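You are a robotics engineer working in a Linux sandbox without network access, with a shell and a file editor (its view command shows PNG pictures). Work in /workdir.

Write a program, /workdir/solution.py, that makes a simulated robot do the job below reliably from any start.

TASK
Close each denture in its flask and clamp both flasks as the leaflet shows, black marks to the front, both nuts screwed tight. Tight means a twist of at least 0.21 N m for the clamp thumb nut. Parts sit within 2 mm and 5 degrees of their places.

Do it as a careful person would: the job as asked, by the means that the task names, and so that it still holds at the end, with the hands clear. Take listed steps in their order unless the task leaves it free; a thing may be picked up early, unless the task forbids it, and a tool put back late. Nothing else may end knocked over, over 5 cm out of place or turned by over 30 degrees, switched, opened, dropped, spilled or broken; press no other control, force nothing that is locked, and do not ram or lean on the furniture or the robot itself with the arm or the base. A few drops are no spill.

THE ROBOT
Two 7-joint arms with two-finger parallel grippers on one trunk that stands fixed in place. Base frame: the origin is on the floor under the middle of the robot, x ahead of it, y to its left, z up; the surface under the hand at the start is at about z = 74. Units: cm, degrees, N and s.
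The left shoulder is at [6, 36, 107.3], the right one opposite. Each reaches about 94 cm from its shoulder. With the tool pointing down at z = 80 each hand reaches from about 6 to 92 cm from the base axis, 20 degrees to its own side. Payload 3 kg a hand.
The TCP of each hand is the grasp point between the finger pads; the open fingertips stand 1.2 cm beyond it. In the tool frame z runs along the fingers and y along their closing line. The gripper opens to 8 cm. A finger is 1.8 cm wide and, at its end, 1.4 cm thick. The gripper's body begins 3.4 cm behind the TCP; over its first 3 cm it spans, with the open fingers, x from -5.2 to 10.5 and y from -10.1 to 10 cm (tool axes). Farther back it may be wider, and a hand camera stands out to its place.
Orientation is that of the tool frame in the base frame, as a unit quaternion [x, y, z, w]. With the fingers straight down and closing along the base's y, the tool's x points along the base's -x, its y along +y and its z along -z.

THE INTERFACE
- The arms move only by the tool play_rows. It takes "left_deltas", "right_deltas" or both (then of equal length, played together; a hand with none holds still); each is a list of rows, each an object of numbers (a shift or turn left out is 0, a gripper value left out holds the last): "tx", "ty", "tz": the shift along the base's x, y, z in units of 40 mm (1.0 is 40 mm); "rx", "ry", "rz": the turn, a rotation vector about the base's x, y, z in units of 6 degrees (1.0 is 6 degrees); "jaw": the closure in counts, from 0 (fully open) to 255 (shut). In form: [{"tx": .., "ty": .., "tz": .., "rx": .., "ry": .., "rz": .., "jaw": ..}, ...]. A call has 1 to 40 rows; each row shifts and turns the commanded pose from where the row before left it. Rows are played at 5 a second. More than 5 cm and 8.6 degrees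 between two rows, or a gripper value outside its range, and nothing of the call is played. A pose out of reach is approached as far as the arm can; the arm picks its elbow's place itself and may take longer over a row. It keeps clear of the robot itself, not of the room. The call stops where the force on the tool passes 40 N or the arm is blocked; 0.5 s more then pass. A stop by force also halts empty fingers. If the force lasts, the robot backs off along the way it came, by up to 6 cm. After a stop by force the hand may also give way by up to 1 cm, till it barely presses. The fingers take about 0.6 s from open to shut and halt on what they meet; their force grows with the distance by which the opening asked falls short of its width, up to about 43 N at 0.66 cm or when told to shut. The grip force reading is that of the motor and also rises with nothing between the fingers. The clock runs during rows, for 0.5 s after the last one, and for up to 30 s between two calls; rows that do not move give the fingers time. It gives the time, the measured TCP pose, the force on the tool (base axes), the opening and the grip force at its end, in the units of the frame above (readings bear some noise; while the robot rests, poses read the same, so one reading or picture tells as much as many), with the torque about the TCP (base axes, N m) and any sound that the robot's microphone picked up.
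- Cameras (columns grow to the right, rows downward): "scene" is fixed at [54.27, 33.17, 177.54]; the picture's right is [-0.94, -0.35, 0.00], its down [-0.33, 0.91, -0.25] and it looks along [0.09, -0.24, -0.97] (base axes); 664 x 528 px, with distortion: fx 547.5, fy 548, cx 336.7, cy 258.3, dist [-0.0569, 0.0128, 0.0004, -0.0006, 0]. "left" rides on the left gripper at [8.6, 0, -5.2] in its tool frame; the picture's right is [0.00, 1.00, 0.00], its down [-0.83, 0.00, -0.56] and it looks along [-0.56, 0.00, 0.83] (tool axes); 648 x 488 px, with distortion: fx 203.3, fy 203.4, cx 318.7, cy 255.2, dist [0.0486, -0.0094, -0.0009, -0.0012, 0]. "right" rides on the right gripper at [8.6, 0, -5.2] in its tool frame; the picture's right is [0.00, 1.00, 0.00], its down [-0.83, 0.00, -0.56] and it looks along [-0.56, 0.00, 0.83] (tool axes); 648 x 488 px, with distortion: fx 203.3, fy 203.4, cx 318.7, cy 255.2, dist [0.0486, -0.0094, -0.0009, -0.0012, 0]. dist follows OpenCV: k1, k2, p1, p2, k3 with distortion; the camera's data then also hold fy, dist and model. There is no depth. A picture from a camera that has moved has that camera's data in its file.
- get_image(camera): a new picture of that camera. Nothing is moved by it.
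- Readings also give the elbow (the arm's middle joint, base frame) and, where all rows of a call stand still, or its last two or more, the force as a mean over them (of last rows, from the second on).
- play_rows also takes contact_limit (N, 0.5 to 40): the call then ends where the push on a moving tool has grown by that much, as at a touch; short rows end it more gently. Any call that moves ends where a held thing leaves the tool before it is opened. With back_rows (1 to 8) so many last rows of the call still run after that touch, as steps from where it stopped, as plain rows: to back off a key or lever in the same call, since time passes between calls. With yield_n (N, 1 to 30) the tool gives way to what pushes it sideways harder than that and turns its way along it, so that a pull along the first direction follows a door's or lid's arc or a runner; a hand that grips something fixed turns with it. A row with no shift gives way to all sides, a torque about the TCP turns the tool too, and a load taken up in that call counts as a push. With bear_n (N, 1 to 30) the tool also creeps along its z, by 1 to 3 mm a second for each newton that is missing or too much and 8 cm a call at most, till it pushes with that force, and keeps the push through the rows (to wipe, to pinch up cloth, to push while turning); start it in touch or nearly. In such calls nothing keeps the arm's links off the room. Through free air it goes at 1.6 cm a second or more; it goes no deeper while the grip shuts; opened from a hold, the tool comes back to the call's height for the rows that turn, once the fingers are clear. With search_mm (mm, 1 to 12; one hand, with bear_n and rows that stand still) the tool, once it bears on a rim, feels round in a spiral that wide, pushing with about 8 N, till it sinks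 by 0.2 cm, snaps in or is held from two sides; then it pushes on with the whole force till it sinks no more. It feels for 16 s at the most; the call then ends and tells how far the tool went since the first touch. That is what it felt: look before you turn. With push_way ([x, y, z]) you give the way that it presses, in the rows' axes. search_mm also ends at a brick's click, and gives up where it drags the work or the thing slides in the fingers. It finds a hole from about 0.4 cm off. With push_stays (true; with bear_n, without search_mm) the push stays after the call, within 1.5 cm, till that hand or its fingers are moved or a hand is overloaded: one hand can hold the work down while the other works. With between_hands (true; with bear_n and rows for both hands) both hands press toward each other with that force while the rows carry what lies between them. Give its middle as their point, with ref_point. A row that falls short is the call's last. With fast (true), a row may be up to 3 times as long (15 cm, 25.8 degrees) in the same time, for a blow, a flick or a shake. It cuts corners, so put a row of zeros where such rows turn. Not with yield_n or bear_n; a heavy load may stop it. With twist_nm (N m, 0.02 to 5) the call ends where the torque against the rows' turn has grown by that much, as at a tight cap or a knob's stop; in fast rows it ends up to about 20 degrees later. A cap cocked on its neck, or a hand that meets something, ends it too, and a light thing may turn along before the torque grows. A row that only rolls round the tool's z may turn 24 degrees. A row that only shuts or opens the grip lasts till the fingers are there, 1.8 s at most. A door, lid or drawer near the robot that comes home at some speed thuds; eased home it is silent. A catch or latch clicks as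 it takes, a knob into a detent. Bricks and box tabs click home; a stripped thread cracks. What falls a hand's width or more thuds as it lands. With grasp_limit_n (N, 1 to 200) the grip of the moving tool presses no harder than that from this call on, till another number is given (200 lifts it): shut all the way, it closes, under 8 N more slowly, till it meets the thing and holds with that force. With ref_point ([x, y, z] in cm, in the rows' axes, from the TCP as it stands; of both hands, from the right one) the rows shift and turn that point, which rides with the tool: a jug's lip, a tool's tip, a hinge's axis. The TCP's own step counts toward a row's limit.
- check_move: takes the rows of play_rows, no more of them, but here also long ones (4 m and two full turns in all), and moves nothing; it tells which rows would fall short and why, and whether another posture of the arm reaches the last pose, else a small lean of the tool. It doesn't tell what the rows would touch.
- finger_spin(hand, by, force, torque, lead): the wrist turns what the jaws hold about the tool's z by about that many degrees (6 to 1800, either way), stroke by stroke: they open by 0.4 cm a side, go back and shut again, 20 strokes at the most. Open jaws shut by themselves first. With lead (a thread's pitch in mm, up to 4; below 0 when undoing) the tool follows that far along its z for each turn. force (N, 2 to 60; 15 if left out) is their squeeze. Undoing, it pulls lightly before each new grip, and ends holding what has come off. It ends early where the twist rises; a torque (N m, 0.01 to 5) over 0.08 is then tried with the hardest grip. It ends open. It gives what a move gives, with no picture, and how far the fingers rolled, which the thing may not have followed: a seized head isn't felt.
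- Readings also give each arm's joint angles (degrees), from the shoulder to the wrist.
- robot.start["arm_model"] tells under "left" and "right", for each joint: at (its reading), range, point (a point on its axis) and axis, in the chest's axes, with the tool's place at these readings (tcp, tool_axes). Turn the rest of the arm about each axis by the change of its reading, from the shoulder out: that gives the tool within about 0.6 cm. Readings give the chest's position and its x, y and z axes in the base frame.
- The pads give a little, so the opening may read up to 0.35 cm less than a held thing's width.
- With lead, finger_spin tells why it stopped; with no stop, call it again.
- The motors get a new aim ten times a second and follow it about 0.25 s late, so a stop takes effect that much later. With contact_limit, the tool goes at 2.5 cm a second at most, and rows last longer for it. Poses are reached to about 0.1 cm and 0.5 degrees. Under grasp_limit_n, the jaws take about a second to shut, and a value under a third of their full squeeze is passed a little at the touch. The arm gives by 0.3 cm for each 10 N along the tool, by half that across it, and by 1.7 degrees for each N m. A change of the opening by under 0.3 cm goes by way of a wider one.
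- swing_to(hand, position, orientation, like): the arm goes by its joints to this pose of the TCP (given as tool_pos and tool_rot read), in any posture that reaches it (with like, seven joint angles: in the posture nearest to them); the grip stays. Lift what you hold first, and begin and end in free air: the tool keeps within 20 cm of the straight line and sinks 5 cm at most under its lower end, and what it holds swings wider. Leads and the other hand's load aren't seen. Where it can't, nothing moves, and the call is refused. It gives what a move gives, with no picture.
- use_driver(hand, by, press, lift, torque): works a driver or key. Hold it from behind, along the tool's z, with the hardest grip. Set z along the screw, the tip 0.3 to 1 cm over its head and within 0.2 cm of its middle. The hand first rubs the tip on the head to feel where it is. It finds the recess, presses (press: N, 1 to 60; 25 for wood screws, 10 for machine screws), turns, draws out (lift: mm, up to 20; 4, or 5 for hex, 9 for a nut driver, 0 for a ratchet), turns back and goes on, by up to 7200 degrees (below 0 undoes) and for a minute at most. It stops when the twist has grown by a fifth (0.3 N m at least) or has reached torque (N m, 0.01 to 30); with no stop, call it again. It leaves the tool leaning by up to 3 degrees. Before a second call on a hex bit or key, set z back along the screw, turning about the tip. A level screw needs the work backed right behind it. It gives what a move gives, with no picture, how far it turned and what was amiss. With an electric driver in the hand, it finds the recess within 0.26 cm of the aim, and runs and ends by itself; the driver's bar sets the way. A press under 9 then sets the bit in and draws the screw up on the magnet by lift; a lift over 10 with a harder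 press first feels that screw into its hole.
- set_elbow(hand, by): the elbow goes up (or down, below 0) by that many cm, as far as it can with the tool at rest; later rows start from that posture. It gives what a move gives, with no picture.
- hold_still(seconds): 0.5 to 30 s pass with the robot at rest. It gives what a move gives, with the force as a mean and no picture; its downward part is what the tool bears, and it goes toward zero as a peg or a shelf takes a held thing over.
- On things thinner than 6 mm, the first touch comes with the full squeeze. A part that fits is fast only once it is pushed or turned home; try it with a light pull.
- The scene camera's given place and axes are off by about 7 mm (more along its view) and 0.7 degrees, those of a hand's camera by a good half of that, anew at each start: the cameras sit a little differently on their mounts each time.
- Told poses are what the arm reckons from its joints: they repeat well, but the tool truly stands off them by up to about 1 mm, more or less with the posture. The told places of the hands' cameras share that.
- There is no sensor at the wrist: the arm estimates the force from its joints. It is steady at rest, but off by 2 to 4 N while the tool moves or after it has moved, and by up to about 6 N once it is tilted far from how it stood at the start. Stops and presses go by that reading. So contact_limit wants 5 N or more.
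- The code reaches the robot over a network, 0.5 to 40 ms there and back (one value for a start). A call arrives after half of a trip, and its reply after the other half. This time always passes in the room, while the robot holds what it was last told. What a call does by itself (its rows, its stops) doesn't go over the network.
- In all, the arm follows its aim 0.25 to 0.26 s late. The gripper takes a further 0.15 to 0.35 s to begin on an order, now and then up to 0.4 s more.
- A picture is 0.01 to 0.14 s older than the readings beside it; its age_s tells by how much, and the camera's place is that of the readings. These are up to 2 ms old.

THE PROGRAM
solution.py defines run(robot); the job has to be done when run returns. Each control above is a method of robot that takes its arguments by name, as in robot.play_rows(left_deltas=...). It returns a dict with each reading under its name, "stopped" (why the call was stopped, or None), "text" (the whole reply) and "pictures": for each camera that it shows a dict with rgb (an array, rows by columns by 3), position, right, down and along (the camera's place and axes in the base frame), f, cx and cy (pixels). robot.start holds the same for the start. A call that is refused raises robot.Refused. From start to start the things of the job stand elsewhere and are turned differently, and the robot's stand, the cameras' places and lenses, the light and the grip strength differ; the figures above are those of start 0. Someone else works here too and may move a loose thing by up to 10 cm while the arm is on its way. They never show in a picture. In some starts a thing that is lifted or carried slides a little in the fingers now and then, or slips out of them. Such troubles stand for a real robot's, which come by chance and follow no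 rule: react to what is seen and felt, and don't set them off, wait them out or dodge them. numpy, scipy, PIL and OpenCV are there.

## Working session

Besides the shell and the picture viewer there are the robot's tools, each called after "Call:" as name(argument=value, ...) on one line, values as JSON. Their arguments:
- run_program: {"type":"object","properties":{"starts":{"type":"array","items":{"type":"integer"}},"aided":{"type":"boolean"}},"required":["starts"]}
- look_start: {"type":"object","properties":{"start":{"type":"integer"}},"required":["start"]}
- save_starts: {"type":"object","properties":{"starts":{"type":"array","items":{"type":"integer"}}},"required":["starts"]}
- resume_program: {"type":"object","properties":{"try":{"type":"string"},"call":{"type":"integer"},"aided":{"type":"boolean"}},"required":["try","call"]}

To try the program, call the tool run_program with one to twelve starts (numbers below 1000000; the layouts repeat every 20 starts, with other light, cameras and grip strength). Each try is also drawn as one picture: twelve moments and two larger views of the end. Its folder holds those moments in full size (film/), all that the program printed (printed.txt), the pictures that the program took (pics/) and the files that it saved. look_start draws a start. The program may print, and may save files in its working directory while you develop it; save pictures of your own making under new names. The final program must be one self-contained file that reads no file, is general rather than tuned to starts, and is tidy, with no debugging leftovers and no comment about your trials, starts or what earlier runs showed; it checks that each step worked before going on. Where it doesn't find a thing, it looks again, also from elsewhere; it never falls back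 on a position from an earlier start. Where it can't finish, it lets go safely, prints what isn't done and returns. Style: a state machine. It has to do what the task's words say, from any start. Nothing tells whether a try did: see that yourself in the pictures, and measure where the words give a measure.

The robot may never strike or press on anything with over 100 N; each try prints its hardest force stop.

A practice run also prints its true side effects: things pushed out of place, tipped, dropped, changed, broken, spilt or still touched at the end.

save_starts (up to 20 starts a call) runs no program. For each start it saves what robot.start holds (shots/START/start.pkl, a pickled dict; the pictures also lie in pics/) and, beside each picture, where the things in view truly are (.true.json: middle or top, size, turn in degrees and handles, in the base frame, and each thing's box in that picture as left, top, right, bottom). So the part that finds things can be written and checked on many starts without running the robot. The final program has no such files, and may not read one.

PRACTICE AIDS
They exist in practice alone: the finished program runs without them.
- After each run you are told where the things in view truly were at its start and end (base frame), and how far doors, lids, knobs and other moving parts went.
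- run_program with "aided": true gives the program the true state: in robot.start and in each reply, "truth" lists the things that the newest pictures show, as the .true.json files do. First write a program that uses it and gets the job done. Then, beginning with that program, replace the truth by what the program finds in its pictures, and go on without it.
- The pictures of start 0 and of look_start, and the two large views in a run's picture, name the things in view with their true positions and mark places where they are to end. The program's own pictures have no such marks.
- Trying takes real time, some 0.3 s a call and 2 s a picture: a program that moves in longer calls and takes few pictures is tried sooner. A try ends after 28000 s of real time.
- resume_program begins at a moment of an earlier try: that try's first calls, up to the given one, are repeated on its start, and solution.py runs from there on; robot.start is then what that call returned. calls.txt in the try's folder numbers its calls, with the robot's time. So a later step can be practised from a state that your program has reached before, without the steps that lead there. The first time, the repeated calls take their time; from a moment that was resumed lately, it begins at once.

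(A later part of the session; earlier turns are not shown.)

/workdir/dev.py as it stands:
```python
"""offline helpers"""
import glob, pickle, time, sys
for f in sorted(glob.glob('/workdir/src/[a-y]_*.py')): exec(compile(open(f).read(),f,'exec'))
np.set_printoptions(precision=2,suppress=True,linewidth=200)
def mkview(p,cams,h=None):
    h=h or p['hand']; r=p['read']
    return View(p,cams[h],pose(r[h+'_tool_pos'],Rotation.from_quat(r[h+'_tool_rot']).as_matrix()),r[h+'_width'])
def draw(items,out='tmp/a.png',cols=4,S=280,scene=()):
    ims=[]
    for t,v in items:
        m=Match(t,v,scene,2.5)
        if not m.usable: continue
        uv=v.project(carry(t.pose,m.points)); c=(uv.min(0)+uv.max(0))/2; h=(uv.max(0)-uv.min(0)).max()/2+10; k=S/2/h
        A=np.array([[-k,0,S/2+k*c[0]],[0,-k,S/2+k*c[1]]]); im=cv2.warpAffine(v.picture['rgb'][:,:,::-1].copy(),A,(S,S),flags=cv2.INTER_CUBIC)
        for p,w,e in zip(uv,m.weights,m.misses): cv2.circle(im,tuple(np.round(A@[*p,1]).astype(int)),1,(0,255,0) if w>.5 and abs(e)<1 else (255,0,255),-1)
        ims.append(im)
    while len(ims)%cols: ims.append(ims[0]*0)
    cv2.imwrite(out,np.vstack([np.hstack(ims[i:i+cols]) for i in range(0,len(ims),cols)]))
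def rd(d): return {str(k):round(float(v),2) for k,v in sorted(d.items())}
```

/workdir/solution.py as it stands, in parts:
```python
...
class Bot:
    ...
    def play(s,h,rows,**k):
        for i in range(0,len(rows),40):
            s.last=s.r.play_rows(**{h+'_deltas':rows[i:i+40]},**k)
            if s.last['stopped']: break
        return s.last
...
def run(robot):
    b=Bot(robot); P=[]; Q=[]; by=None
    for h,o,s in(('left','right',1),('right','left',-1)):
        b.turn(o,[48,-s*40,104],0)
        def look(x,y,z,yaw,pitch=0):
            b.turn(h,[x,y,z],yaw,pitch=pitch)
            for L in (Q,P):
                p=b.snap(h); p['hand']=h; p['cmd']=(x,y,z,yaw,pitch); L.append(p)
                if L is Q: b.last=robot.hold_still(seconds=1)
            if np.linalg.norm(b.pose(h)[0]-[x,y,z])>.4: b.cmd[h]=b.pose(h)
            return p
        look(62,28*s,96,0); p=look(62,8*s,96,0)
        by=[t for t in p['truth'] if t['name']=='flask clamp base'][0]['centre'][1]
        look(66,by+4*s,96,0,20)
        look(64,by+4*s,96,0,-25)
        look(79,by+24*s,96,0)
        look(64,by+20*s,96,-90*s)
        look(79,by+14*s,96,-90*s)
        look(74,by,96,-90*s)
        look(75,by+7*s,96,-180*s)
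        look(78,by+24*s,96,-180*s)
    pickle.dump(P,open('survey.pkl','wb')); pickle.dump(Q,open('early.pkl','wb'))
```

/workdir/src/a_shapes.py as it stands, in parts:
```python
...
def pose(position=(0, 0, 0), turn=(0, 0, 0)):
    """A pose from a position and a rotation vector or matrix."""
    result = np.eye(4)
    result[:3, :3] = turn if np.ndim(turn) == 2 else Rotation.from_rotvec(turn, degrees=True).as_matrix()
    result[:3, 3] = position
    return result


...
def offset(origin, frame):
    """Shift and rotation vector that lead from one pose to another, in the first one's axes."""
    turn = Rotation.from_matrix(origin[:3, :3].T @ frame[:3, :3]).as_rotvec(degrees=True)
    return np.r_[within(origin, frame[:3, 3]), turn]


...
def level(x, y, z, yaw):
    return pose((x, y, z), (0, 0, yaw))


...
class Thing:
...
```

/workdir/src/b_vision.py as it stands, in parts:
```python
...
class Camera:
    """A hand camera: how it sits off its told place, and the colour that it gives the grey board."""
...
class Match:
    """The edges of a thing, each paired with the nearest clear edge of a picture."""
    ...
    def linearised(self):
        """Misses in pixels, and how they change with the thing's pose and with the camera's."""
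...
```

```bash
cd /workdir && cat > tmp/t3.py <<'E'
from dev import *
from scipy.optimize import least_squares
for f in sys.argv[1:]:
  P=pickle.load(open(f+'/survey.pkl','rb')); cams={h:Camera() for h in SIDE}
  V=[mkview(p,cams) for p in P]
  by=[t for t in P[1]['truth'] if t['name']=='flask clamp base'][0]['centre'][1]
  for h,vs in(('left',V[:10]),('right',V[10:])):
    b=Thing('base',BASE,pose=level(74,by,74.8,-90))
    fit({b:np.array([1,1,1,.2,.2,5]),cams[h]:MOUNT},vs,widths=(10,8,6,4,3,2,2),count=10)
    M=[]
    for v in vs:
        c=Thing('',BASE,pose=b.pose); fit({c:LOOSE},[v],widths=(3,2,2)); m=Match(c,v,(),2)
        if m.usable: m.thing=b; m.p0=m.points.copy(); M.append(m)
    b0,c0=b.pose,cams[h].pose; I=dict(vs[0].picture)
    def res(y,idx):
        x=np.zeros(30); x[idx]=y
        b.pose=b0@pose(x[:3],x[3:6]); cams[h].pose=c0@pose(x[6:9],x[9:12])
        for v in vs: v.picture.update(f=I['f']+x[12],fy=I['fy']+x[12]+x[15],cx=I['cx']+x[13],cy=I['cy']+x[14],dist=np.array(I['dist'])+[x[16]/100,x[17]/100,0,0,0])
        for m in M:
            p=m.p0.copy(); k=m.names=='rim'; p[k]=p[k]*[1+x[18]/8,1+x[19]/4.8,1]+[0,0,x[20]]
            k=m.names=='foot'; p[k]=p[k]*[1+x[18]/8,1+x[19]/4.8,1]
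            k=(m.names=='posts')|(m.names=='tips'); p[k,0]+=np.sign(p[k,0])*x[21]; p[m.names=='tips',2]+=x[22]
            p[m.names=='arrow']+=[0,x[23],x[24]]; m.points=p
        return np.concatenate([m.linearised()[0]*m.weights for m in M])
    for ex in([],[12,13,14,16],[18,19,20,21,22,23,24],[12,13,14,16,18,19,20,21,22,23,24]):
        idx=list(range(12))+ex
        r=least_squares(res,np.zeros(len(idx)),args=(idx,),loss='cauchy',f_scale=.5); res(r.x,idx)
        print(h,len(ex),round(r.cost),np.median(abs(r.fun[r.fun!=0])).round(2),offset(level(74,by,74.8,-90),b.pose),r.x[12:])
E
./py tmp/t3.py runs/018_start22
```

```text
left 0 164 0.34 [-0.04  0.11 -0.03  0.06  0.03  0.11] []
left 4 161 0.32 [-0.05  0.11 -0.06  0.1   0.1   0.14] [ 0.31 -0.32 -0.3   0.24]
left 7 114 0.2 [-0.06  0.09  0.14  0.03  0.02  0.09] [-0.06 -0.06 -0.13  0.   -0.24  0.01 -0.07]
left 11 110 0.2 [-0.07  0.09  0.14  0.05  0.06  0.11] [ 0.32 -0.23 -0.77  0.13 -0.06 -0.06 -0.15  0.   -0.29  0.01 -0.08]
right 0 164 0.34 [-0.11  0.   -0.03 -0.14  0.28  0.01] []
right 4 153 0.33 [-0.09  0.   -0.08 -0.21  0.08 -0.03] [ 2.03 -0.21  1.02  0.43]
right 7 127 0.26 [-0.06 -0.01 -0.04 -0.18  0.28  0.05] [-0.07 -0.05  0.06 -0.03 -0.14  0.03  0.13]
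right 11 121 0.23 [-0.07 -0.02 -0.1  -0.21  0.25  0.03] [ 0.69 -0.14  0.04  0.32 -0.07 -0.05  0.07 -0.03 -0.08  0.03  0.14]
```

```bash
cd /workdir && python3 - <<'E'
s=open('solution.py').read()
s=s.replace("for L in (Q,P):","b.play(h,[{'tx':0}]*3)\n            for L in (P,):").replace("; pickle.dump(Q,open('early.pkl','wb'))","")
open('solution.py','w').write(s)
E
```

```text
(no output)
```

Call:
run_program(starts=[30,31,32,33,34,35,36,37,38,39], aided=true)

```text
start 30: the program ran to its end; ended at 70 s after 63 calls; force stops 0; side effects: none; picture: runs/019_start30/film.png
truly, at the start (base frame, cm): brass flask bottom middle [64.9, 15.8, 76.1], turned 179.0 degrees; pink denture middle [73.5, 26.0, 75.6], turned -90.0 degrees; brass flask ring middle [56.9, 26.6, 76.2], turned 70.0 degrees; brass flask cover middle [75.5, 15.8, 75.6], turned 70.0 degrees; silver flask bottom middle [60.5, -18.6, 76.1], turned 109.0 degrees; red denture middle [73.7, -30.8, 75.6], turned 9.0 degrees; silver flask ring middle [63.5, -30.0, 76.2], turned -90.0 degrees; silver flask cover middle [73.1, -20.5, 75.6], turned -93.0 degrees; blue press bar middle [59.6, -2.4, 75.3], turned 171.0 degrees; yellow clamp spring middle [83.6, -10.9, 75.9], turned -179.0 degrees; yellow clamp spring middle [89.7, -8.3, 75.1], turned 84.0 degrees; clamp thumb nut middle [83.5, -20.3, 75.6], turned -15.0 degrees; clamp thumb nut middle [82.5, -25.8, 75.6], turned -135.0 degrees; teal t-shirt middle [68.6, -55.0, 78.5], its own corners (two of the hem, then the upper outer ends) [[73.0, -41.4, 74.6], [70.4, -55.0, 74.5], [60.9, -46.4, 74.7], [76.5, -48.0, 74.5]], the middle of its top edge [67.7, -69.0, 75.3], 13% lying open; flask clamp base middle [74.0,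 -1.5, 83.0], turned -90.0 degrees; grey parts board middle [71.0, -1.5, 75.0], turned -90.0 degrees
truly, at the end (base frame, cm): brass flask bottom middle [64.9, 15.8, 76.1], turned 179.0 degrees; pink denture middle [73.5, 26.0, 75.6], turned -90.0 degrees; brass flask ring middle [56.9, 26.6, 76.2], turned 70.0 degrees; brass flask cover middle [75.5, 15.8, 75.6], turned 70.0 degrees; silver flask bottom middle [60.5, -18.6, 76.1], turned 109.0 degrees; red denture middle [73.7, -30.8, 75.6], turned 9.0 degrees; silver flask ring middle [63.5, -30.0, 76.2], turned -90.0 degrees; silver flask cover middle [73.1, -20.5, 75.6], turned -93.0 degrees; blue press bar middle [59.6, -2.4, 75.3], turned 171.0 degrees; yellow clamp spring middle [83.6, -10.9, 75.9], turned -179.0 degrees; yellow clamp spring middle [89.7, -8.3, 75.1], turned 84.0 degrees; clamp thumb nut middle [83.5, -20.3, 75.6], turned -15.0 degrees; clamp thumb nut middle [82.5, -25.8, 75.6], turned -135.0 degrees; flask clamp base middle [74.0, -1.5, 83.0], turned -90.0 degrees; grey parts board middle [71.0, -1.5, 75.0], turned -90.0 degrees; flask clamp leaflet middle [105.9, -6.6, 87.3], turned -94.0 degrees

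start 31: the program ran to its end; ended at 70 s after 63 calls; force stops 0; side effects: none; picture: runs/019_start31/film.png
truly, at the start (base frame, cm): brass flask bottom middle [83.3, -1.2, 76.1], turned 92.0 degrees; pink denture middle [73.5, 31.0, 75.6], turned -90.0 degrees; brass flask ring middle [55.8, 29.0, 76.2], turned 17.0 degrees; brass flask cover middle [62.3, 18.4, 75.6], turned 117.0 degrees; silver flask bottom middle [55.6, -15.9, 76.0], turned 91.0 degrees; red denture middle [73.5, -24.0, 75.6], turned -90.0 degrees; silver flask ring middle [63.5, -25.0, 76.2], turned -90.0 degrees; silver flask cover middle [85.5, 12.7, 75.6], turned 125.0 degrees; blue press bar middle [59.0, -0.7, 75.3], turned 18.0 degrees; yellow clamp spring middle [79.6, 29.0, 75.9], turned -147.0 degrees; yellow clamp spring middle [83.3, 33.2, 75.9], turned -123.0 degrees; clamp thumb nut middle [83.2, -10.8, 75.6], turned 46.0 degrees; clamp thumb nut middle [82.0, -18.5, 75.6], turned -90.0 degrees; grey parts board middle [71.0, 3.5, 75.0], turned -90.0 degrees; flask clamp base middle [74.0, 3.5, 83.0], turned -90.0 degrees; teal t-shirt middle [68.6, -50.0, 78.5], its own corners (two of the hem, then the upper outer ends) [[73.0, -36.4, 74.6], [70.4, -50.0, 74.5], [60.9, -41.4, 74.7], [76.5, -43.0, 74.5]], the middle of its top edge [67.7, -64.0, 75.3], 13% lying open
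truly, at the end (base frame, cm): brass flask bottom middle [83.3, -1.2, 76.1], turned 92.0 degrees; pink denture middle [73.5, 31.0, 75.6], turned -90.0 degrees; brass flask ring middle [55.8, 29.0, 76.2], turned 17.0 degrees; brass flask cover middle [62.3, 18.4, 75.6], turned 117.0 degrees; silver flask bottom middle [55.6, -15.9, 76.0], turned 91.0 degrees; red denture middle [73.5, -24.0, 75.6], turned -90.0 degrees; silver flask ring middle [63.5, -25.0, 76.2], turned -90.0 degrees; silver flask cover middle [85.5, 12.7, 75.6], turned 125.0 degrees; blue press bar middle [59.0, -0.7, 75.3], turned 18.0 degrees; yellow clamp spring middle [79.6, 29.0, 75.9], turned -147.0 degrees; yellow clamp spring middle [83.3, 33.2, 75.9], turned -123.0 degrees; clamp thumb nut middle [83.2, -10.8, 75.6], turned 46.0 degrees; clamp thumb nut middle [82.0, -18.5, 75.6], turned -90.0 degrees; flask clamp base middle [74.0, 3.5, 83.0], turned -90.0 degrees; grey parts board middle [71.0, 3.5, 75.0], turned -90.0 degrees; flask clamp leaflet middle [105.2, -3.6, 87.3], turned -92.0 degrees

start 32: the program ran to its end; ended at 66 s after 63 calls; force stops 0; side effects: none; picture: runs/019_start32/film.png
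truly, at the start (base frame, cm): brass flask bottom middle [85.6, -5.2, 76.1], turned 98.0 degrees; pink denture middle [73.5, 21.0, 75.6], turned -90.0 degrees; brass flask ring middle [57.3, 11.9, 76.2], turned 0.0 degrees; brass flask cover middle [71.2, 9.0, 75.6], turned -60.0 degrees; silver flask bottom middle [57.1, -22.6, 76.1], turned 13.0 degrees; red denture middle [73.4, -35.9, 75.6], turned 95.0 degrees; silver flask ring middle [65.0, -33.0, 76.2], turned -93.0 degrees; silver flask cover middle [73.5, -23.0, 75.6], turned -90.0 degrees; blue press bar middle [62.5, 19.9, 75.3], turned -1.0 degrees; yellow clamp spring middle [78.4, 18.6, 75.9], turned 86.0 degrees; yellow clamp spring middle [82.0, 20.5, 75.9], turned 34.0 degrees; clamp thumb nut middle [82.4, -18.9, 75.6], turned 25.0 degrees; clamp thumb nut middle [82.0, -28.5, 75.6], turned -90.0 degrees; folded teal t-shirt middle [75.2, 45.2, 76.9], turned -89.0 degrees; flask clamp base middle [74.0, -6.5, 83.0], turned -90.0 degrees; grey parts board middle [71.0, -6.5, 75.0], turned -90.0 degrees
truly, at the end (base frame, cm): brass flask bottom middle [85.6, -5.2, 76.1], turned 98.0 degrees; pink denture middle [73.5, 21.0, 75.6], turned -90.0 degrees; brass flask ring middle [57.3, 11.9, 76.2], turned 0.0 degrees; brass flask cover middle [71.2, 9.0, 75.6], turned -60.0 degrees; silver flask bottom middle [57.1, -22.6, 76.1], turned 13.0 degrees; red denture middle [73.4, -35.9, 75.6], turned 95.0 degrees; silver flask ring middle [65.0, -33.0, 76.2], turned -93.0 degrees; silver flask cover middle [73.5, -23.0, 75.6], turned -90.0 degrees; blue press bar middle [62.5, 19.9, 75.3], turned -1.0 degrees; yellow clamp spring middle [78.4, 18.6, 75.9], turned 86.0 degrees; yellow clamp spring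 middle [82.0, 20.5, 75.9], turned 34.0 degrees; clamp thumb nut middle [82.4, -18.9, 75.6], turned 25.0 degrees; clamp thumb nut middle [82.0, -28.5, 75.6], turned -90.0 degrees; flask clamp base middle [74.0, -6.5, 83.0], turned -90.0 degrees; grey parts board middle [71.0, -6.5, 75.0], turned -90.0 degrees; teal t-shirt middle [68.6, -60.0, 78.5], its own corners (two of the hem, then the upper outer ends) [[73.0, -46.4, 74.6], [70.4, -60.0, 74.5], [60.9, -51.4, 74.7], [76.4, -53.0, 74.5]], the middle of its top edge [67.7, -74.0, 75.3], 13% lying open

start 33: the program ran to its end; ended at 70 s after 63 calls; force stops 0; side effects: none; picture: runs/019_start33/film.png
truly, at the start (base frame, cm): brass flask bottom middle [55.6, 26.3, 76.0], turned -15.0 degrees; pink denture middle [73.5, 36.0, 75.6], turned -90.0 degrees; brass flask ring middle [81.9, 37.5, 76.2], turned 83.0 degrees; brass flask cover middle [73.5, 25.0, 75.6], turned -90.0 degrees; silver flask bottom middle [62.8, 12.1, 76.1], turned 82.0 degrees; red denture middle [73.5, -19.0, 75.6], turned -90.0 degrees; silver flask ring middle [57.5, -22.4, 76.2], turned 63.0 degrees; silver flask cover middle [73.5, -8.0, 75.6], turned -90.0 degrees; blue press bar middle [54.5, 6.8, 75.0], turned -94.0 degrees; yellow clamp spring middle [84.0, 0.1, 75.9], turned 100.0 degrees; yellow clamp spring middle [94.3, 33.5, 75.1], turned -7.0 degrees; clamp thumb nut middle [80.7, -4.7, 75.6], turned 66.0 degrees; clamp thumb nut middle [82.0, -13.5, 75.6], turned -90.0 degrees; teal t-shirt middle [68.6, -45.0, 78.5], its own corners (two of the hem, then the upper outer ends) [[73.0, -31.4, 74.6], [70.5, -45.0, 74.5], [60.9, -36.4, 74.7], [76.5, -38.0, 74.5]], the middle of its top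 edge [67.7, -58.9, 75.3], 13% lying open; grey parts board middle [71.0, 8.5, 75.0], turned -90.0 degrees; flask clamp base middle [74.0, 8.5, 83.0], turned -90.0 degrees
truly, at the end (base frame, cm): brass flask bottom middle [55.6, 26.3, 76.0], turned -15.0 degrees; pink denture middle [73.5, 36.0, 75.6], turned -90.0 degrees; brass flask ring middle [81.9, 37.5, 76.2], turned 83.0 degrees; brass flask cover middle [73.5, 25.0, 75.6], turned -90.0 degrees; silver flask bottom middle [62.8, 12.1, 76.1], turned 82.0 degrees; red denture middle [73.5, -19.0, 75.6], turned -90.0 degrees; silver flask ring middle [57.5, -22.4, 76.2], turned 63.0 degrees; silver flask cover middle [73.5, -8.0, 75.6], turned -90.0 degrees; blue press bar middle [54.5, 6.8, 75.0], turned -94.0 degrees; yellow clamp spring middle [84.0, 0.1, 75.9], turned 100.0 degrees; yellow clamp spring middle [94.3, 33.5, 75.1], turned -7.0 degrees; clamp thumb nut middle [80.7, -4.7, 75.6], turned 66.0 degrees; clamp thumb nut middle [82.0, -13.5, 75.6], turned -90.0 degrees; flask clamp leaflet middle [103.1, -2.9, 87.3], turned -93.0 degrees; flask clamp base middle [74.0, 8.5, 83.0], turned -90.0 degrees; grey parts board middle [71.0, 8.5, 75.0], turned -90.0 degrees

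start 34: the program ran to its end; ended at 70 s after 63 calls; force stops 0; side effects: none; picture: runs/019_start34/film.png
truly, at the start (base frame, cm): brass flask bottom middle [77.3, 27.2, 76.1], turned 31.0 degrees; pink denture middle [73.5, 36.0, 75.6], turned -90.0 degrees; brass flask ring middle [63.5, 37.0, 76.2], turned -90.0 degrees; brass flask cover middle [75.7, -7.1, 75.6], turned -86.0 degrees; silver flask bottom middle [61.3, 12.1, 76.1], turned 83.0 degrees; red denture middle [73.5, -19.0, 75.6], turned -90.0 degrees; silver flask ring middle [56.5, -16.9, 76.2], turned 39.0 degrees; silver flask cover middle [86.9, 14.2, 75.5], turned 113.0 degrees; blue press bar middle [53.5, -0.7, 74.5], turned 89.0 degrees; yellow clamp spring middle [65.4, -5.7, 75.9], turned 129.0 degrees; yellow clamp spring middle [87.5, 3.0, 75.1], turned -134.0 degrees; clamp thumb nut middle [83.8, -6.4, 75.6], turned 79.0 degrees; clamp thumb nut middle [82.3, -16.3, 75.6], turned -146.0 degrees; grey parts board middle [71.0, 8.5, 75.0], turned -90.0 degrees; teal t-shirt middle [68.6, -45.0, 78.5], its own corners (two of the hem, then the upper outer ends) [[73.0, -31.4, 74.6], [70.4, -45.0, 74.5], [60.9, -36.4, 74.7], [76.5, -38.0, 74.5]], the middle of its top edge [67.7, -59.0, 75.3], 13% lying open; flask clamp base middle [74.0, 8.5, 83.0], turned -90.0 degrees
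truly, at the end (base frame, cm): brass flask bottom middle [77.3, 27.2, 76.1], turned 31.0 degrees; pink denture middle [73.5, 36.0, 75.6], turned -90.0 degrees; brass flask ring middle [63.5, 37.0, 76.2], turned -90.0 degrees; brass flask cover middle [75.7, -7.1, 75.6], turned -86.0 degrees; silver flask bottom middle [61.3, 12.1, 76.1], turned 83.0 degrees; red denture middle [73.5, -19.0, 75.6], turned -90.0 degrees; silver flask ring middle [56.5, -16.9, 76.2], turned 39.0 degrees; silver flask cover middle [86.9, 14.2, 75.5], turned 113.0 degrees; blue press bar middle [53.5, -0.7, 74.5], turned 89.0 degrees; yellow clamp spring middle [65.4, -5.7, 75.9], turned 129.0 degrees; yellow clamp spring middle [87.5, 3.0, 75.1], turned -134.0 degrees; clamp thumb nut middle [83.8, -6.4, 75.6], turned 79.0 degrees; clamp thumb nut middle [82.3, -16.3, 75.6], turned -146.0 degrees; flask clamp base middle [74.0, 8.5, 83.0], turned -90.0 degrees; grey parts board middle [71.0, 8.5, 75.0], turned -90.0 degrees; flask clamp leaflet middle [105.4, -1.4, 87.3], turned -96.0 degrees

start 35: the program ran to its end; ended at 69 s after 63 calls; force stops 0; side effects: none; picture: runs/019_start35/film.png
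truly, at the start (base frame, cm): brass flask bottom middle [63.5, 19.5, 76.1], turned -90.0 degrees; pink denture middle [73.9, 29.5, 75.6], turned 111.0 degrees; brass flask ring middle [60.8, 31.4, 76.2], turned 11.0 degrees; brass flask cover middle [73.5, 20.0, 75.6], turned -90.0 degrees; silver flask bottom middle [57.9, -12.4, 76.1], turned 99.0 degrees; red denture middle [73.5, -24.0, 75.6], turned -90.0 degrees; silver flask ring middle [56.4, -22.6, 76.2], turned 179.0 degrees; silver flask cover middle [73.5, -13.0, 75.6], turned -90.0 degrees; blue press bar middle [62.0, 3.5, 75.3], turned -90.0 degrees; yellow clamp spring middle [58.1, 25.0, 75.9], turned 173.0 degrees; yellow clamp spring middle [87.8, 16.8, 75.1], turned -15.0 degrees; clamp thumb nut middle [80.2, -8.0, 75.6], turned -175.0 degrees; clamp thumb nut middle [80.0, -19.0, 75.6], turned -92.0 degrees; folded teal t-shirt middle [75.2, 55.2, 76.9], turned -89.0 degrees; flask clamp base middle [74.0, 3.5, 83.0], turned -90.0 degrees; folded teal t-shirt middle [75.7, 55.7, 74.9], turned -91.0 degrees
truly, at the end (base frame, cm): brass flask bottom middle [63.5, 19.5, 76.1], turned -90.0 degrees; pink denture middle [73.9, 29.5, 75.6], turned 111.0 degrees; brass flask ring middle [60.8, 31.4, 76.2], turned 11.0 degrees; brass flask cover middle [73.5, 20.0, 75.6], turned -90.0 degrees; silver flask bottom middle [57.9, -12.4, 76.1], turned 99.0 degrees; red denture middle [73.5, -24.0, 75.6], turned -90.0 degrees; silver flask ring middle [56.4, -22.6, 76.2], turned 179.0 degrees; silver flask cover middle [73.5, -13.0, 75.6], turned -90.0 degrees; blue press bar middle [62.0, 3.5, 75.3], turned -90.0 degrees; yellow clamp spring middle [58.1, 25.0, 75.9], turned 173.0 degrees;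 yellow clamp spring middle [87.8, 16.8, 75.1], turned -15.0 degrees; clamp thumb nut middle [80.2, -8.0, 75.6], turned -175.0 degrees; clamp thumb nut middle [80.0, -19.0, 75.6], turned -92.0 degrees; flask clamp base middle [74.0, 3.5, 83.0], turned -90.0 degrees; grey parts board middle [71.0, 3.5, 75.0], turned -90.0 degrees; flask clamp leaflet middle [104.1, -2.1, 87.3], turned -101.0 degrees

start 36: the program ran to its end; ended at 66 s after 63 calls; force stops 0; side effects: none; picture: runs/019_start36/film.png
truly, at the start (base frame, cm): brass flask bottom middle [59.1, 25.0, 76.1], turned 4.0 degrees; pink denture middle [75.1, 29.9, 75.6], turned 111.0 degrees; brass flask ring middle [84.3, 7.5, 76.2], turned 78.0 degrees; brass flask cover middle [73.5, 20.0, 75.6], turned -90.0 degrees; silver flask bottom middle [60.4, -11.5, 76.1], turned -131.0 degrees; red denture middle [73.5, -24.0, 75.6], turned -90.0 degrees; silver flask ring middle [55.5, -27.6, 76.1], turned -82.0 degrees; silver flask cover middle [71.9, -14.4, 75.6], turned -108.0 degrees; blue press bar middle [60.1, 4.5, 75.3], turned -7.0 degrees; yellow clamp spring middle [88.8, 24.2, 75.1], turned -96.0 degrees; yellow clamp spring middle [65.1, 33.9, 75.9], turned 130.0 degrees; clamp thumb nut middle [83.3, -5.7, 75.6], turned 68.0 degrees; clamp thumb nut middle [83.6, -17.8, 75.6], turned 166.0 degrees; folded teal t-shirt middle [75.2, 55.2, 76.9], turned -89.0 degrees; folded teal t-shirt middle [75.7, 55.7, 74.9], turned -91.0 degrees; flask clamp base middle [74.0, 3.5, 83.0], turned -90.0 degrees
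truly, at the end (base frame, cm): brass flask bottom middle [59.1, 25.0, 76.1], turned 4.0 degrees; pink denture middle [75.1, 29.9, 75.6], turned 111.0 degrees; brass flask ring middle [84.3, 7.5, 76.2], turned 78.0 degrees; brass flask cover middle [73.5, 20.0, 75.6], turned -90.0 degrees; silver flask bottom middle [60.4, -11.5, 76.1], turned -131.0 degrees; red denture middle [73.5, -24.0, 75.6], turned -90.0 degrees; silver flask ring middle [55.5, -27.6, 76.1], turned -82.0 degrees; silver flask cover middle [71.9, -14.4, 75.6], turned -108.0 degrees; blue press bar middle [60.1, 4.5, 75.3], turned -7.0 degrees; yellow clamp spring middle [88.8, 24.2, 75.1], turned -96.0 degrees; yellow clamp spring middle [65.1, 33.9, 75.9], turned 130.0 degrees; clamp thumb nut middle [83.3, -5.7, 75.6], turned 68.0 degrees; clamp thumb nut middle [83.6, -17.8, 75.6], turned 166.0 degrees; flask clamp base middle [74.0, 3.5, 83.0], turned -90.0 degrees; grey parts board middle [71.0, 3.5, 75.0], turned -90.0 degrees; teal t-shirt middle [68.6, -50.0, 78.5], its own corners (two of the hem, then the upper outer ends) [[73.0, -36.4, 74.6], [70.4, -50.0, 74.5], [60.9, -41.4, 74.7], [76.5, -43.0, 74.5]], the middle of its top edge [67.7, -64.0, 75.3], 13% lying open

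start 37: the program ran to its end; ended at 71 s after 63 calls; force stops 0; side effects: none; picture: runs/019_start37/film.png
truly, at the start (base frame, cm): brass flask bottom middle [84.1, 3.1, 76.1], turned -101.0 degrees; pink denture middle [75.9, 23.6, 75.6], turned 128.0 degrees; brass flask ring middle [78.3, 13.9, 76.2], turned -90.0 degrees; brass flask cover middle [65.5, 14.5, 75.6], turned -116.0 degrees; silver flask bottom middle [61.5, -4.4, 76.1], turned -13.0 degrees; red denture middle [73.5, -29.0, 75.6], turned -90.0 degrees; silver flask ring middle [61.1, -32.0, 76.2], turned 88.0 degrees; silver flask cover middle [71.4, -16.8, 75.6], turned -60.0 degrees; blue press bar middle [55.1, 12.0, 75.1], turned 83.0 degrees; yellow clamp spring middle [82.0, 27.1, 75.9], turned 17.0 degrees; yellow clamp spring middle [88.6, 10.8, 75.1], turned -103.0 degrees; clamp thumb nut middle [83.0, -14.2, 75.6], turned -165.0 degrees; clamp thumb nut middle [82.6, -26.4, 75.6], turned 175.0 degrees; grey parts board middle [71.0, -1.5, 75.0], turned -90.0 degrees; flask clamp base middle [74.0, -1.5, 83.0], turned -90.0 degrees; teal t-shirt middle [68.6, -55.0, 78.5], its own corners (two of the hem, then the upper outer ends) [[73.0, -41.4, 74.6], [70.4, -55.0, 74.5], [60.9, -46.4, 74.7], [76.5, -48.0, 74.5]], the middle of its top edge [67.7, -69.0, 75.3], 13% lying open
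truly, at the end (base frame, cm): brass flask bottom middle [84.1, 3.1, 76.1], turned -101.0 degrees; pink denture middle [75.9, 23.6, 75.6], turned 128.0 degrees; brass flask ring middle [78.3, 13.9, 76.2], turned -90.0 degrees; brass flask cover middle [65.5, 14.5, 75.6], turned -116.0 degrees; silver flask bottom middle [61.5, -4.4, 76.1], turned -13.0 degrees; red denture middle [73.5, -29.0, 75.6], turned -90.0 degrees; silver flask ring middle [61.1, -32.0, 76.2], turned 88.0 degrees; silver flask cover middle [71.4, -16.8, 75.6], turned -60.0 degrees; blue press bar middle [55.1, 12.0, 75.1], turned 83.0 degrees; yellow clamp spring middle [82.0, 27.1, 75.9], turned 17.0 degrees; yellow clamp spring middle [88.6, 10.8, 75.1], turned -103.0 degrees; clamp thumb nut middle [83.0, -14.2, 75.6], turned -165.0 degrees; clamp thumb nut middle [82.6, -26.4, 75.6], turned 175.0 degrees; flask clamp base middle [74.0, -1.5, 83.0], turned -90.0 degrees; grey parts board middle [71.0, -1.5, 75.0], turned -90.0 degrees; flask clamp leaflet middle [104.4, -5.6, 87.3], turned -83.0 degrees

start 38: the program ran to its end; ended at 70 s after 63 calls; force stops 0; side effects: none; picture: runs/019_start38/film.png
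truly, at the start (base frame, cm): brass flask bottom middle [58.8, 20.5, 76.1], turned -14.0 degrees; pink denture middle [73.5, 31.0, 75.6], turned -90.0 degrees; brass flask ring middle [60.0, 31.7, 76.2], turned 95.0 degrees; brass flask cover middle [73.5, 20.0, 75.6], turned -90.0 degrees; silver flask bottom middle [54.5, 4.5, 75.8], turned 87.0 degrees; red denture middle [73.8, -21.9, 75.6], turned -10.0 degrees; silver flask ring middle [82.7, -26.5, 76.2], turned -3.0 degrees; silver flask cover middle [56.4, -27.8, 75.6], turned 2.0 degrees; blue press bar middle [61.3, -15.7, 75.3], turned -38.0 degrees; yellow clamp spring middle [84.1, -1.9, 75.9], turned 33.0 degrees; yellow clamp spring middle [85.5, 17.8, 75.9], turned -153.0 degrees; clamp thumb nut middle [83.3, -12.8, 75.6], turned -103.0 degrees; clamp thumb nut middle [82.0, -18.5, 75.6], turned -90.0 degrees; flask clamp base middle [74.0, 3.5, 83.0], turned -90.0 degrees; grey parts board middle [71.0, 3.5, 75.0], turned -90.0 degrees; teal t-shirt middle [68.6, -50.0, 78.5], its own corners (two of the hem, then the upper outer ends) [[73.0, -36.4, 74.6], [70.4, -50.0, 74.5], [60.9, -41.4, 74.7], [76.5, -43.0, 74.5]], the middle of its top edge [67.7, -64.0, 75.3], 13% lying open
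truly, at the end (base frame, cm): brass flask bottom middle [58.8, 20.5, 76.1], turned -14.0 degrees; pink denture middle [73.5, 31.0, 75.6], turned -90.0 degrees; brass flask ring middle [60.0, 31.7, 76.2], turned 95.0 degrees; brass flask cover middle [73.5, 20.0, 75.6], turned -90.0 degrees; silver flask bottom middle [54.5, 4.5, 75.8], turned 87.0 degrees; red denture middle [73.8, -21.9, 75.6], turned -10.0 degrees; silver flask ring middle [82.7, -26.5, 76.2], turned -3.0 degrees; silver flask cover middle [56.4, -27.8, 75.6], turned 2.0 degrees; blue press bar middle [61.3, -15.7, 75.3], turned -38.0 degrees; yellow clamp spring middle [84.1, -1.9, 75.9], turned 33.0 degrees; yellow clamp spring middle [85.5, 17.8, 75.9], turned -153.0 degrees; clamp thumb nut middle [83.3, -12.8, 75.6], turned -103.0 degrees; clamp thumb nut middle [82.0, -18.5, 75.6], turned -90.0 degrees; flask clamp base middle [74.0, 3.5, 83.0], turned -90.0 degrees; grey parts board middle [71.0, 3.5, 75.0], turned -90.0 degrees; teal t-shirt middle [68.6, -50.0, 78.5], its own corners (two of the hem, then the upper outer ends) [[73.0, -36.4, 74.6], [70.4, -50.0, 74.5], [60.9, -41.4, 74.7], [76.5, -43.0, 74.5]], the middle of its top edge [67.7, -64.0, 75.3], 13% lying open

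start 39: the program ran to its end; ended at 68 s after 63 calls; force stops 0; side effects: none; picture: runs/019_start39/film.png
truly, at the start (base frame, cm): brass flask bottom middle [60.4, 21.7, 76.1], turned -7.0 degrees; pink denture middle [72.2, 31.5, 75.6], turned -34.0 degrees; brass flask ring middle [80.8, 31.8, 76.2], turned 82.0 degrees; brass flask cover middle [73.5, 20.0, 75.6], turned -90.0 degrees; silver flask bottom middle [63.4, -9.3, 76.1], turned -100.0 degrees; red denture middle [73.5, -24.0, 75.6], turned -90.0 degrees; silver flask ring middle [83.2, -28.2, 76.2], turned -1.0 degrees; silver flask cover middle [62.3, -26.6, 75.6], turned -153.0 degrees; blue press bar middle [62.3, 5.5, 75.3], turned 95.0 degrees; yellow clamp spring middle [88.9, 16.2, 75.1], turned 57.0 degrees; yellow clamp spring middle [82.1, 19.8, 75.9], turned -170.0 degrees; clamp thumb nut middle [82.0, -13.0, 75.6], turned 141.0 degrees; clamp thumb nut middle [80.7, -21.8, 75.6], turned -117.0 degrees; teal t-shirt middle [68.6, -50.0, 78.5], its own corners (two of the hem, then the upper outer ends) [[73.0, -36.4, 74.6], [70.4, -50.0, 74.5], [60.9, -41.4, 74.7], [76.5, -43.0, 74.5]], the middle of its top edge [67.7, -64.0, 75.3], 13% lying open; grey parts board middle [71.0, 3.5, 75.0], turned -90.0 degrees; flask clamp base middle [74.0, 3.5, 83.0], turned -90.0 degrees
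truly, at the end (base frame, cm): brass flask bottom middle [60.4, 21.7, 76.1], turned -7.0 degrees; pink denture middle [72.2, 31.5, 75.6], turned -34.0 degrees; brass flask ring middle [80.8, 31.8, 76.2], turned 82.0 degrees; brass flask cover middle [73.5, 20.0, 75.6], turned -90.0 degrees; silver flask bottom middle [63.4, -9.3, 76.1], turned -100.0 degrees; red denture middle [73.5, -24.0, 75.6], turned -90.0 degrees; silver flask ring middle [83.2, -28.2, 76.2], turned -1.0 degrees; silver flask cover middle [62.3, -26.6, 75.6], turned -153.0 degrees; blue press bar middle [62.3, 5.5, 75.3], turned 95.0 degrees; yellow clamp spring middle [88.9, 16.2, 75.1], turned 57.0 degrees; yellow clamp spring middle [82.1, 19.8, 75.9], turned -170.0 degrees; clamp thumb nut middle [82.0, -13.0, 75.6], turned 141.0 degrees; clamp thumb nut middle [80.7, -21.8, 75.6], turned -117.0 degrees; flask clamp base middle [74.0, 3.5, 83.0], turned -90.0 degrees; grey parts board middle [71.0, 3.5, 75.0], turned -90.0 degrees; flask clamp leaflet middle [104.0, -0.7, 87.3], turned -97.0 degrees
```

```bash
cd /workdir && sed -i 's/for ex in(.*/for ex in([18,19,20,21,22,23,24],):/' tmp/t3.py && ./py tmp/t3.py runs/019_start3*
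```

```text
left 7 118 0.22 [ 0.05  0.05 -0.18 -0.05 -0.09  0.  ] [-0.05 -0.05  0.22  0.01  0.18  0.    0.29]
right 7 116 0.21 [ 0.04  0.01  0.21 -0.08  0.22 -0.13] [-0.06 -0.04 -0.17 -0.01 -0.32  0.01 -0.09]
left 7 122 0.26 [ 0.11  0.02  0.26  0.09 -0.08 -0.06] [-0.05 -0.03 -0.18  0.01 -0.24 -0.   -0.11]
right 7 111 0.2 [ 0.01  0.08  0.21  0.03  0.1  -0.01] [-0.04 -0.04 -0.21 -0.   -0.34  0.01 -0.14]
left 7 115 0.23 [ 0.06 -0.03  0.09 -0.05 -0.01 -0.05] [-0.07 -0.06 -0.1   0.   -0.21  0.   -0.03]
right 7 116 0.22 [-0.08  0.12  0.29  0.08  0.14 -0.04] [-0.03 -0.04 -0.2   0.   -0.34  0.01 -0.14]
left 7 106 0.2 [ 0.07  0.03  0.23  0.06 -0.12 -0.05] [-0.06 -0.06 -0.16 -0.   -0.23  0.01 -0.09]
right 7 108 0.19 [-0.03  0.08 -0.24  0.02  0.1   0.01] [-0.05 -0.05  0.19  0.    0.02  0.01  0.24]
left 7 138 0.25 [ 0.02  0.08  0.16  0.08 -0.09 -0.02] [-0.05 -0.05 -0.11  0.   -0.2   0.01 -0.04]
right 7 109 0.21 [ 0.05  0.13  0.12  0.16 -0.14 -0.17] [-0.02 -0.05 -0.16  0.03 -0.26  0.01 -0.11]
left 7 125 0.21 [ 0.01 -0.01  0.22  0.06 -0.09 -0.09] [-0.04 -0.04 -0.18  0.01 -0.25  0.01 -0.11]
right 7 112 0.22 [ 0.15 -0.04 -0.19  0.04  0.1  -0.08] [-0.05 -0.04  0.15  0.   -0.01  0.01  0.21]
left 7 132 0.26 [ 0.18 -0.    0.16 -0.05 -0.28 -0.11] [-0.06 -0.03 -0.08  0.   -0.17  0.01 -0.01]
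right 7 100 0.19 [-0.05  0.05  0.34 -0.15  0.19  0.01] [-0.07 -0.05 -0.19 -0.01 -0.37  0.02 -0.13]
left 7 133 0.25 [ 0.11 -0.04 -0.16  0.14 -0.13 -0.15] [-0.04 -0.04  0.21  0.01  0.14  0.02  0.28]
right 7 97 0.17 [ 0.14  0.01  0.2   0.09  0.03 -0.02] [-0.05 -0.05 -0.19 -0.01 -0.38  0.01 -0.13]
left 7 130 0.28 [ 0.13  0.02 -0.17  0.22 -0.25 -0.15] [-0.05 -0.04  0.17  0.01  0.07  0.01  0.27]
right 7 119 0.2 [0.09 0.03 0.06 0.3  0.01 0.01] [-0.05 -0.06 -0.14 -0.   -0.27  0.01 -0.08]
left 7 125 0.24 [-0.09  0.09 -0.36  0.11 -0.07 -0.  ] [-0.04 -0.05  0.27  0.    0.21  0.    0.36]
right 7 118 0.22 [-0.02 -0.06 -0.11  0.17  0.11 -0.03] [-0.05 -0.04  0.14 -0.01 -0.03  0.01  0.21]
```

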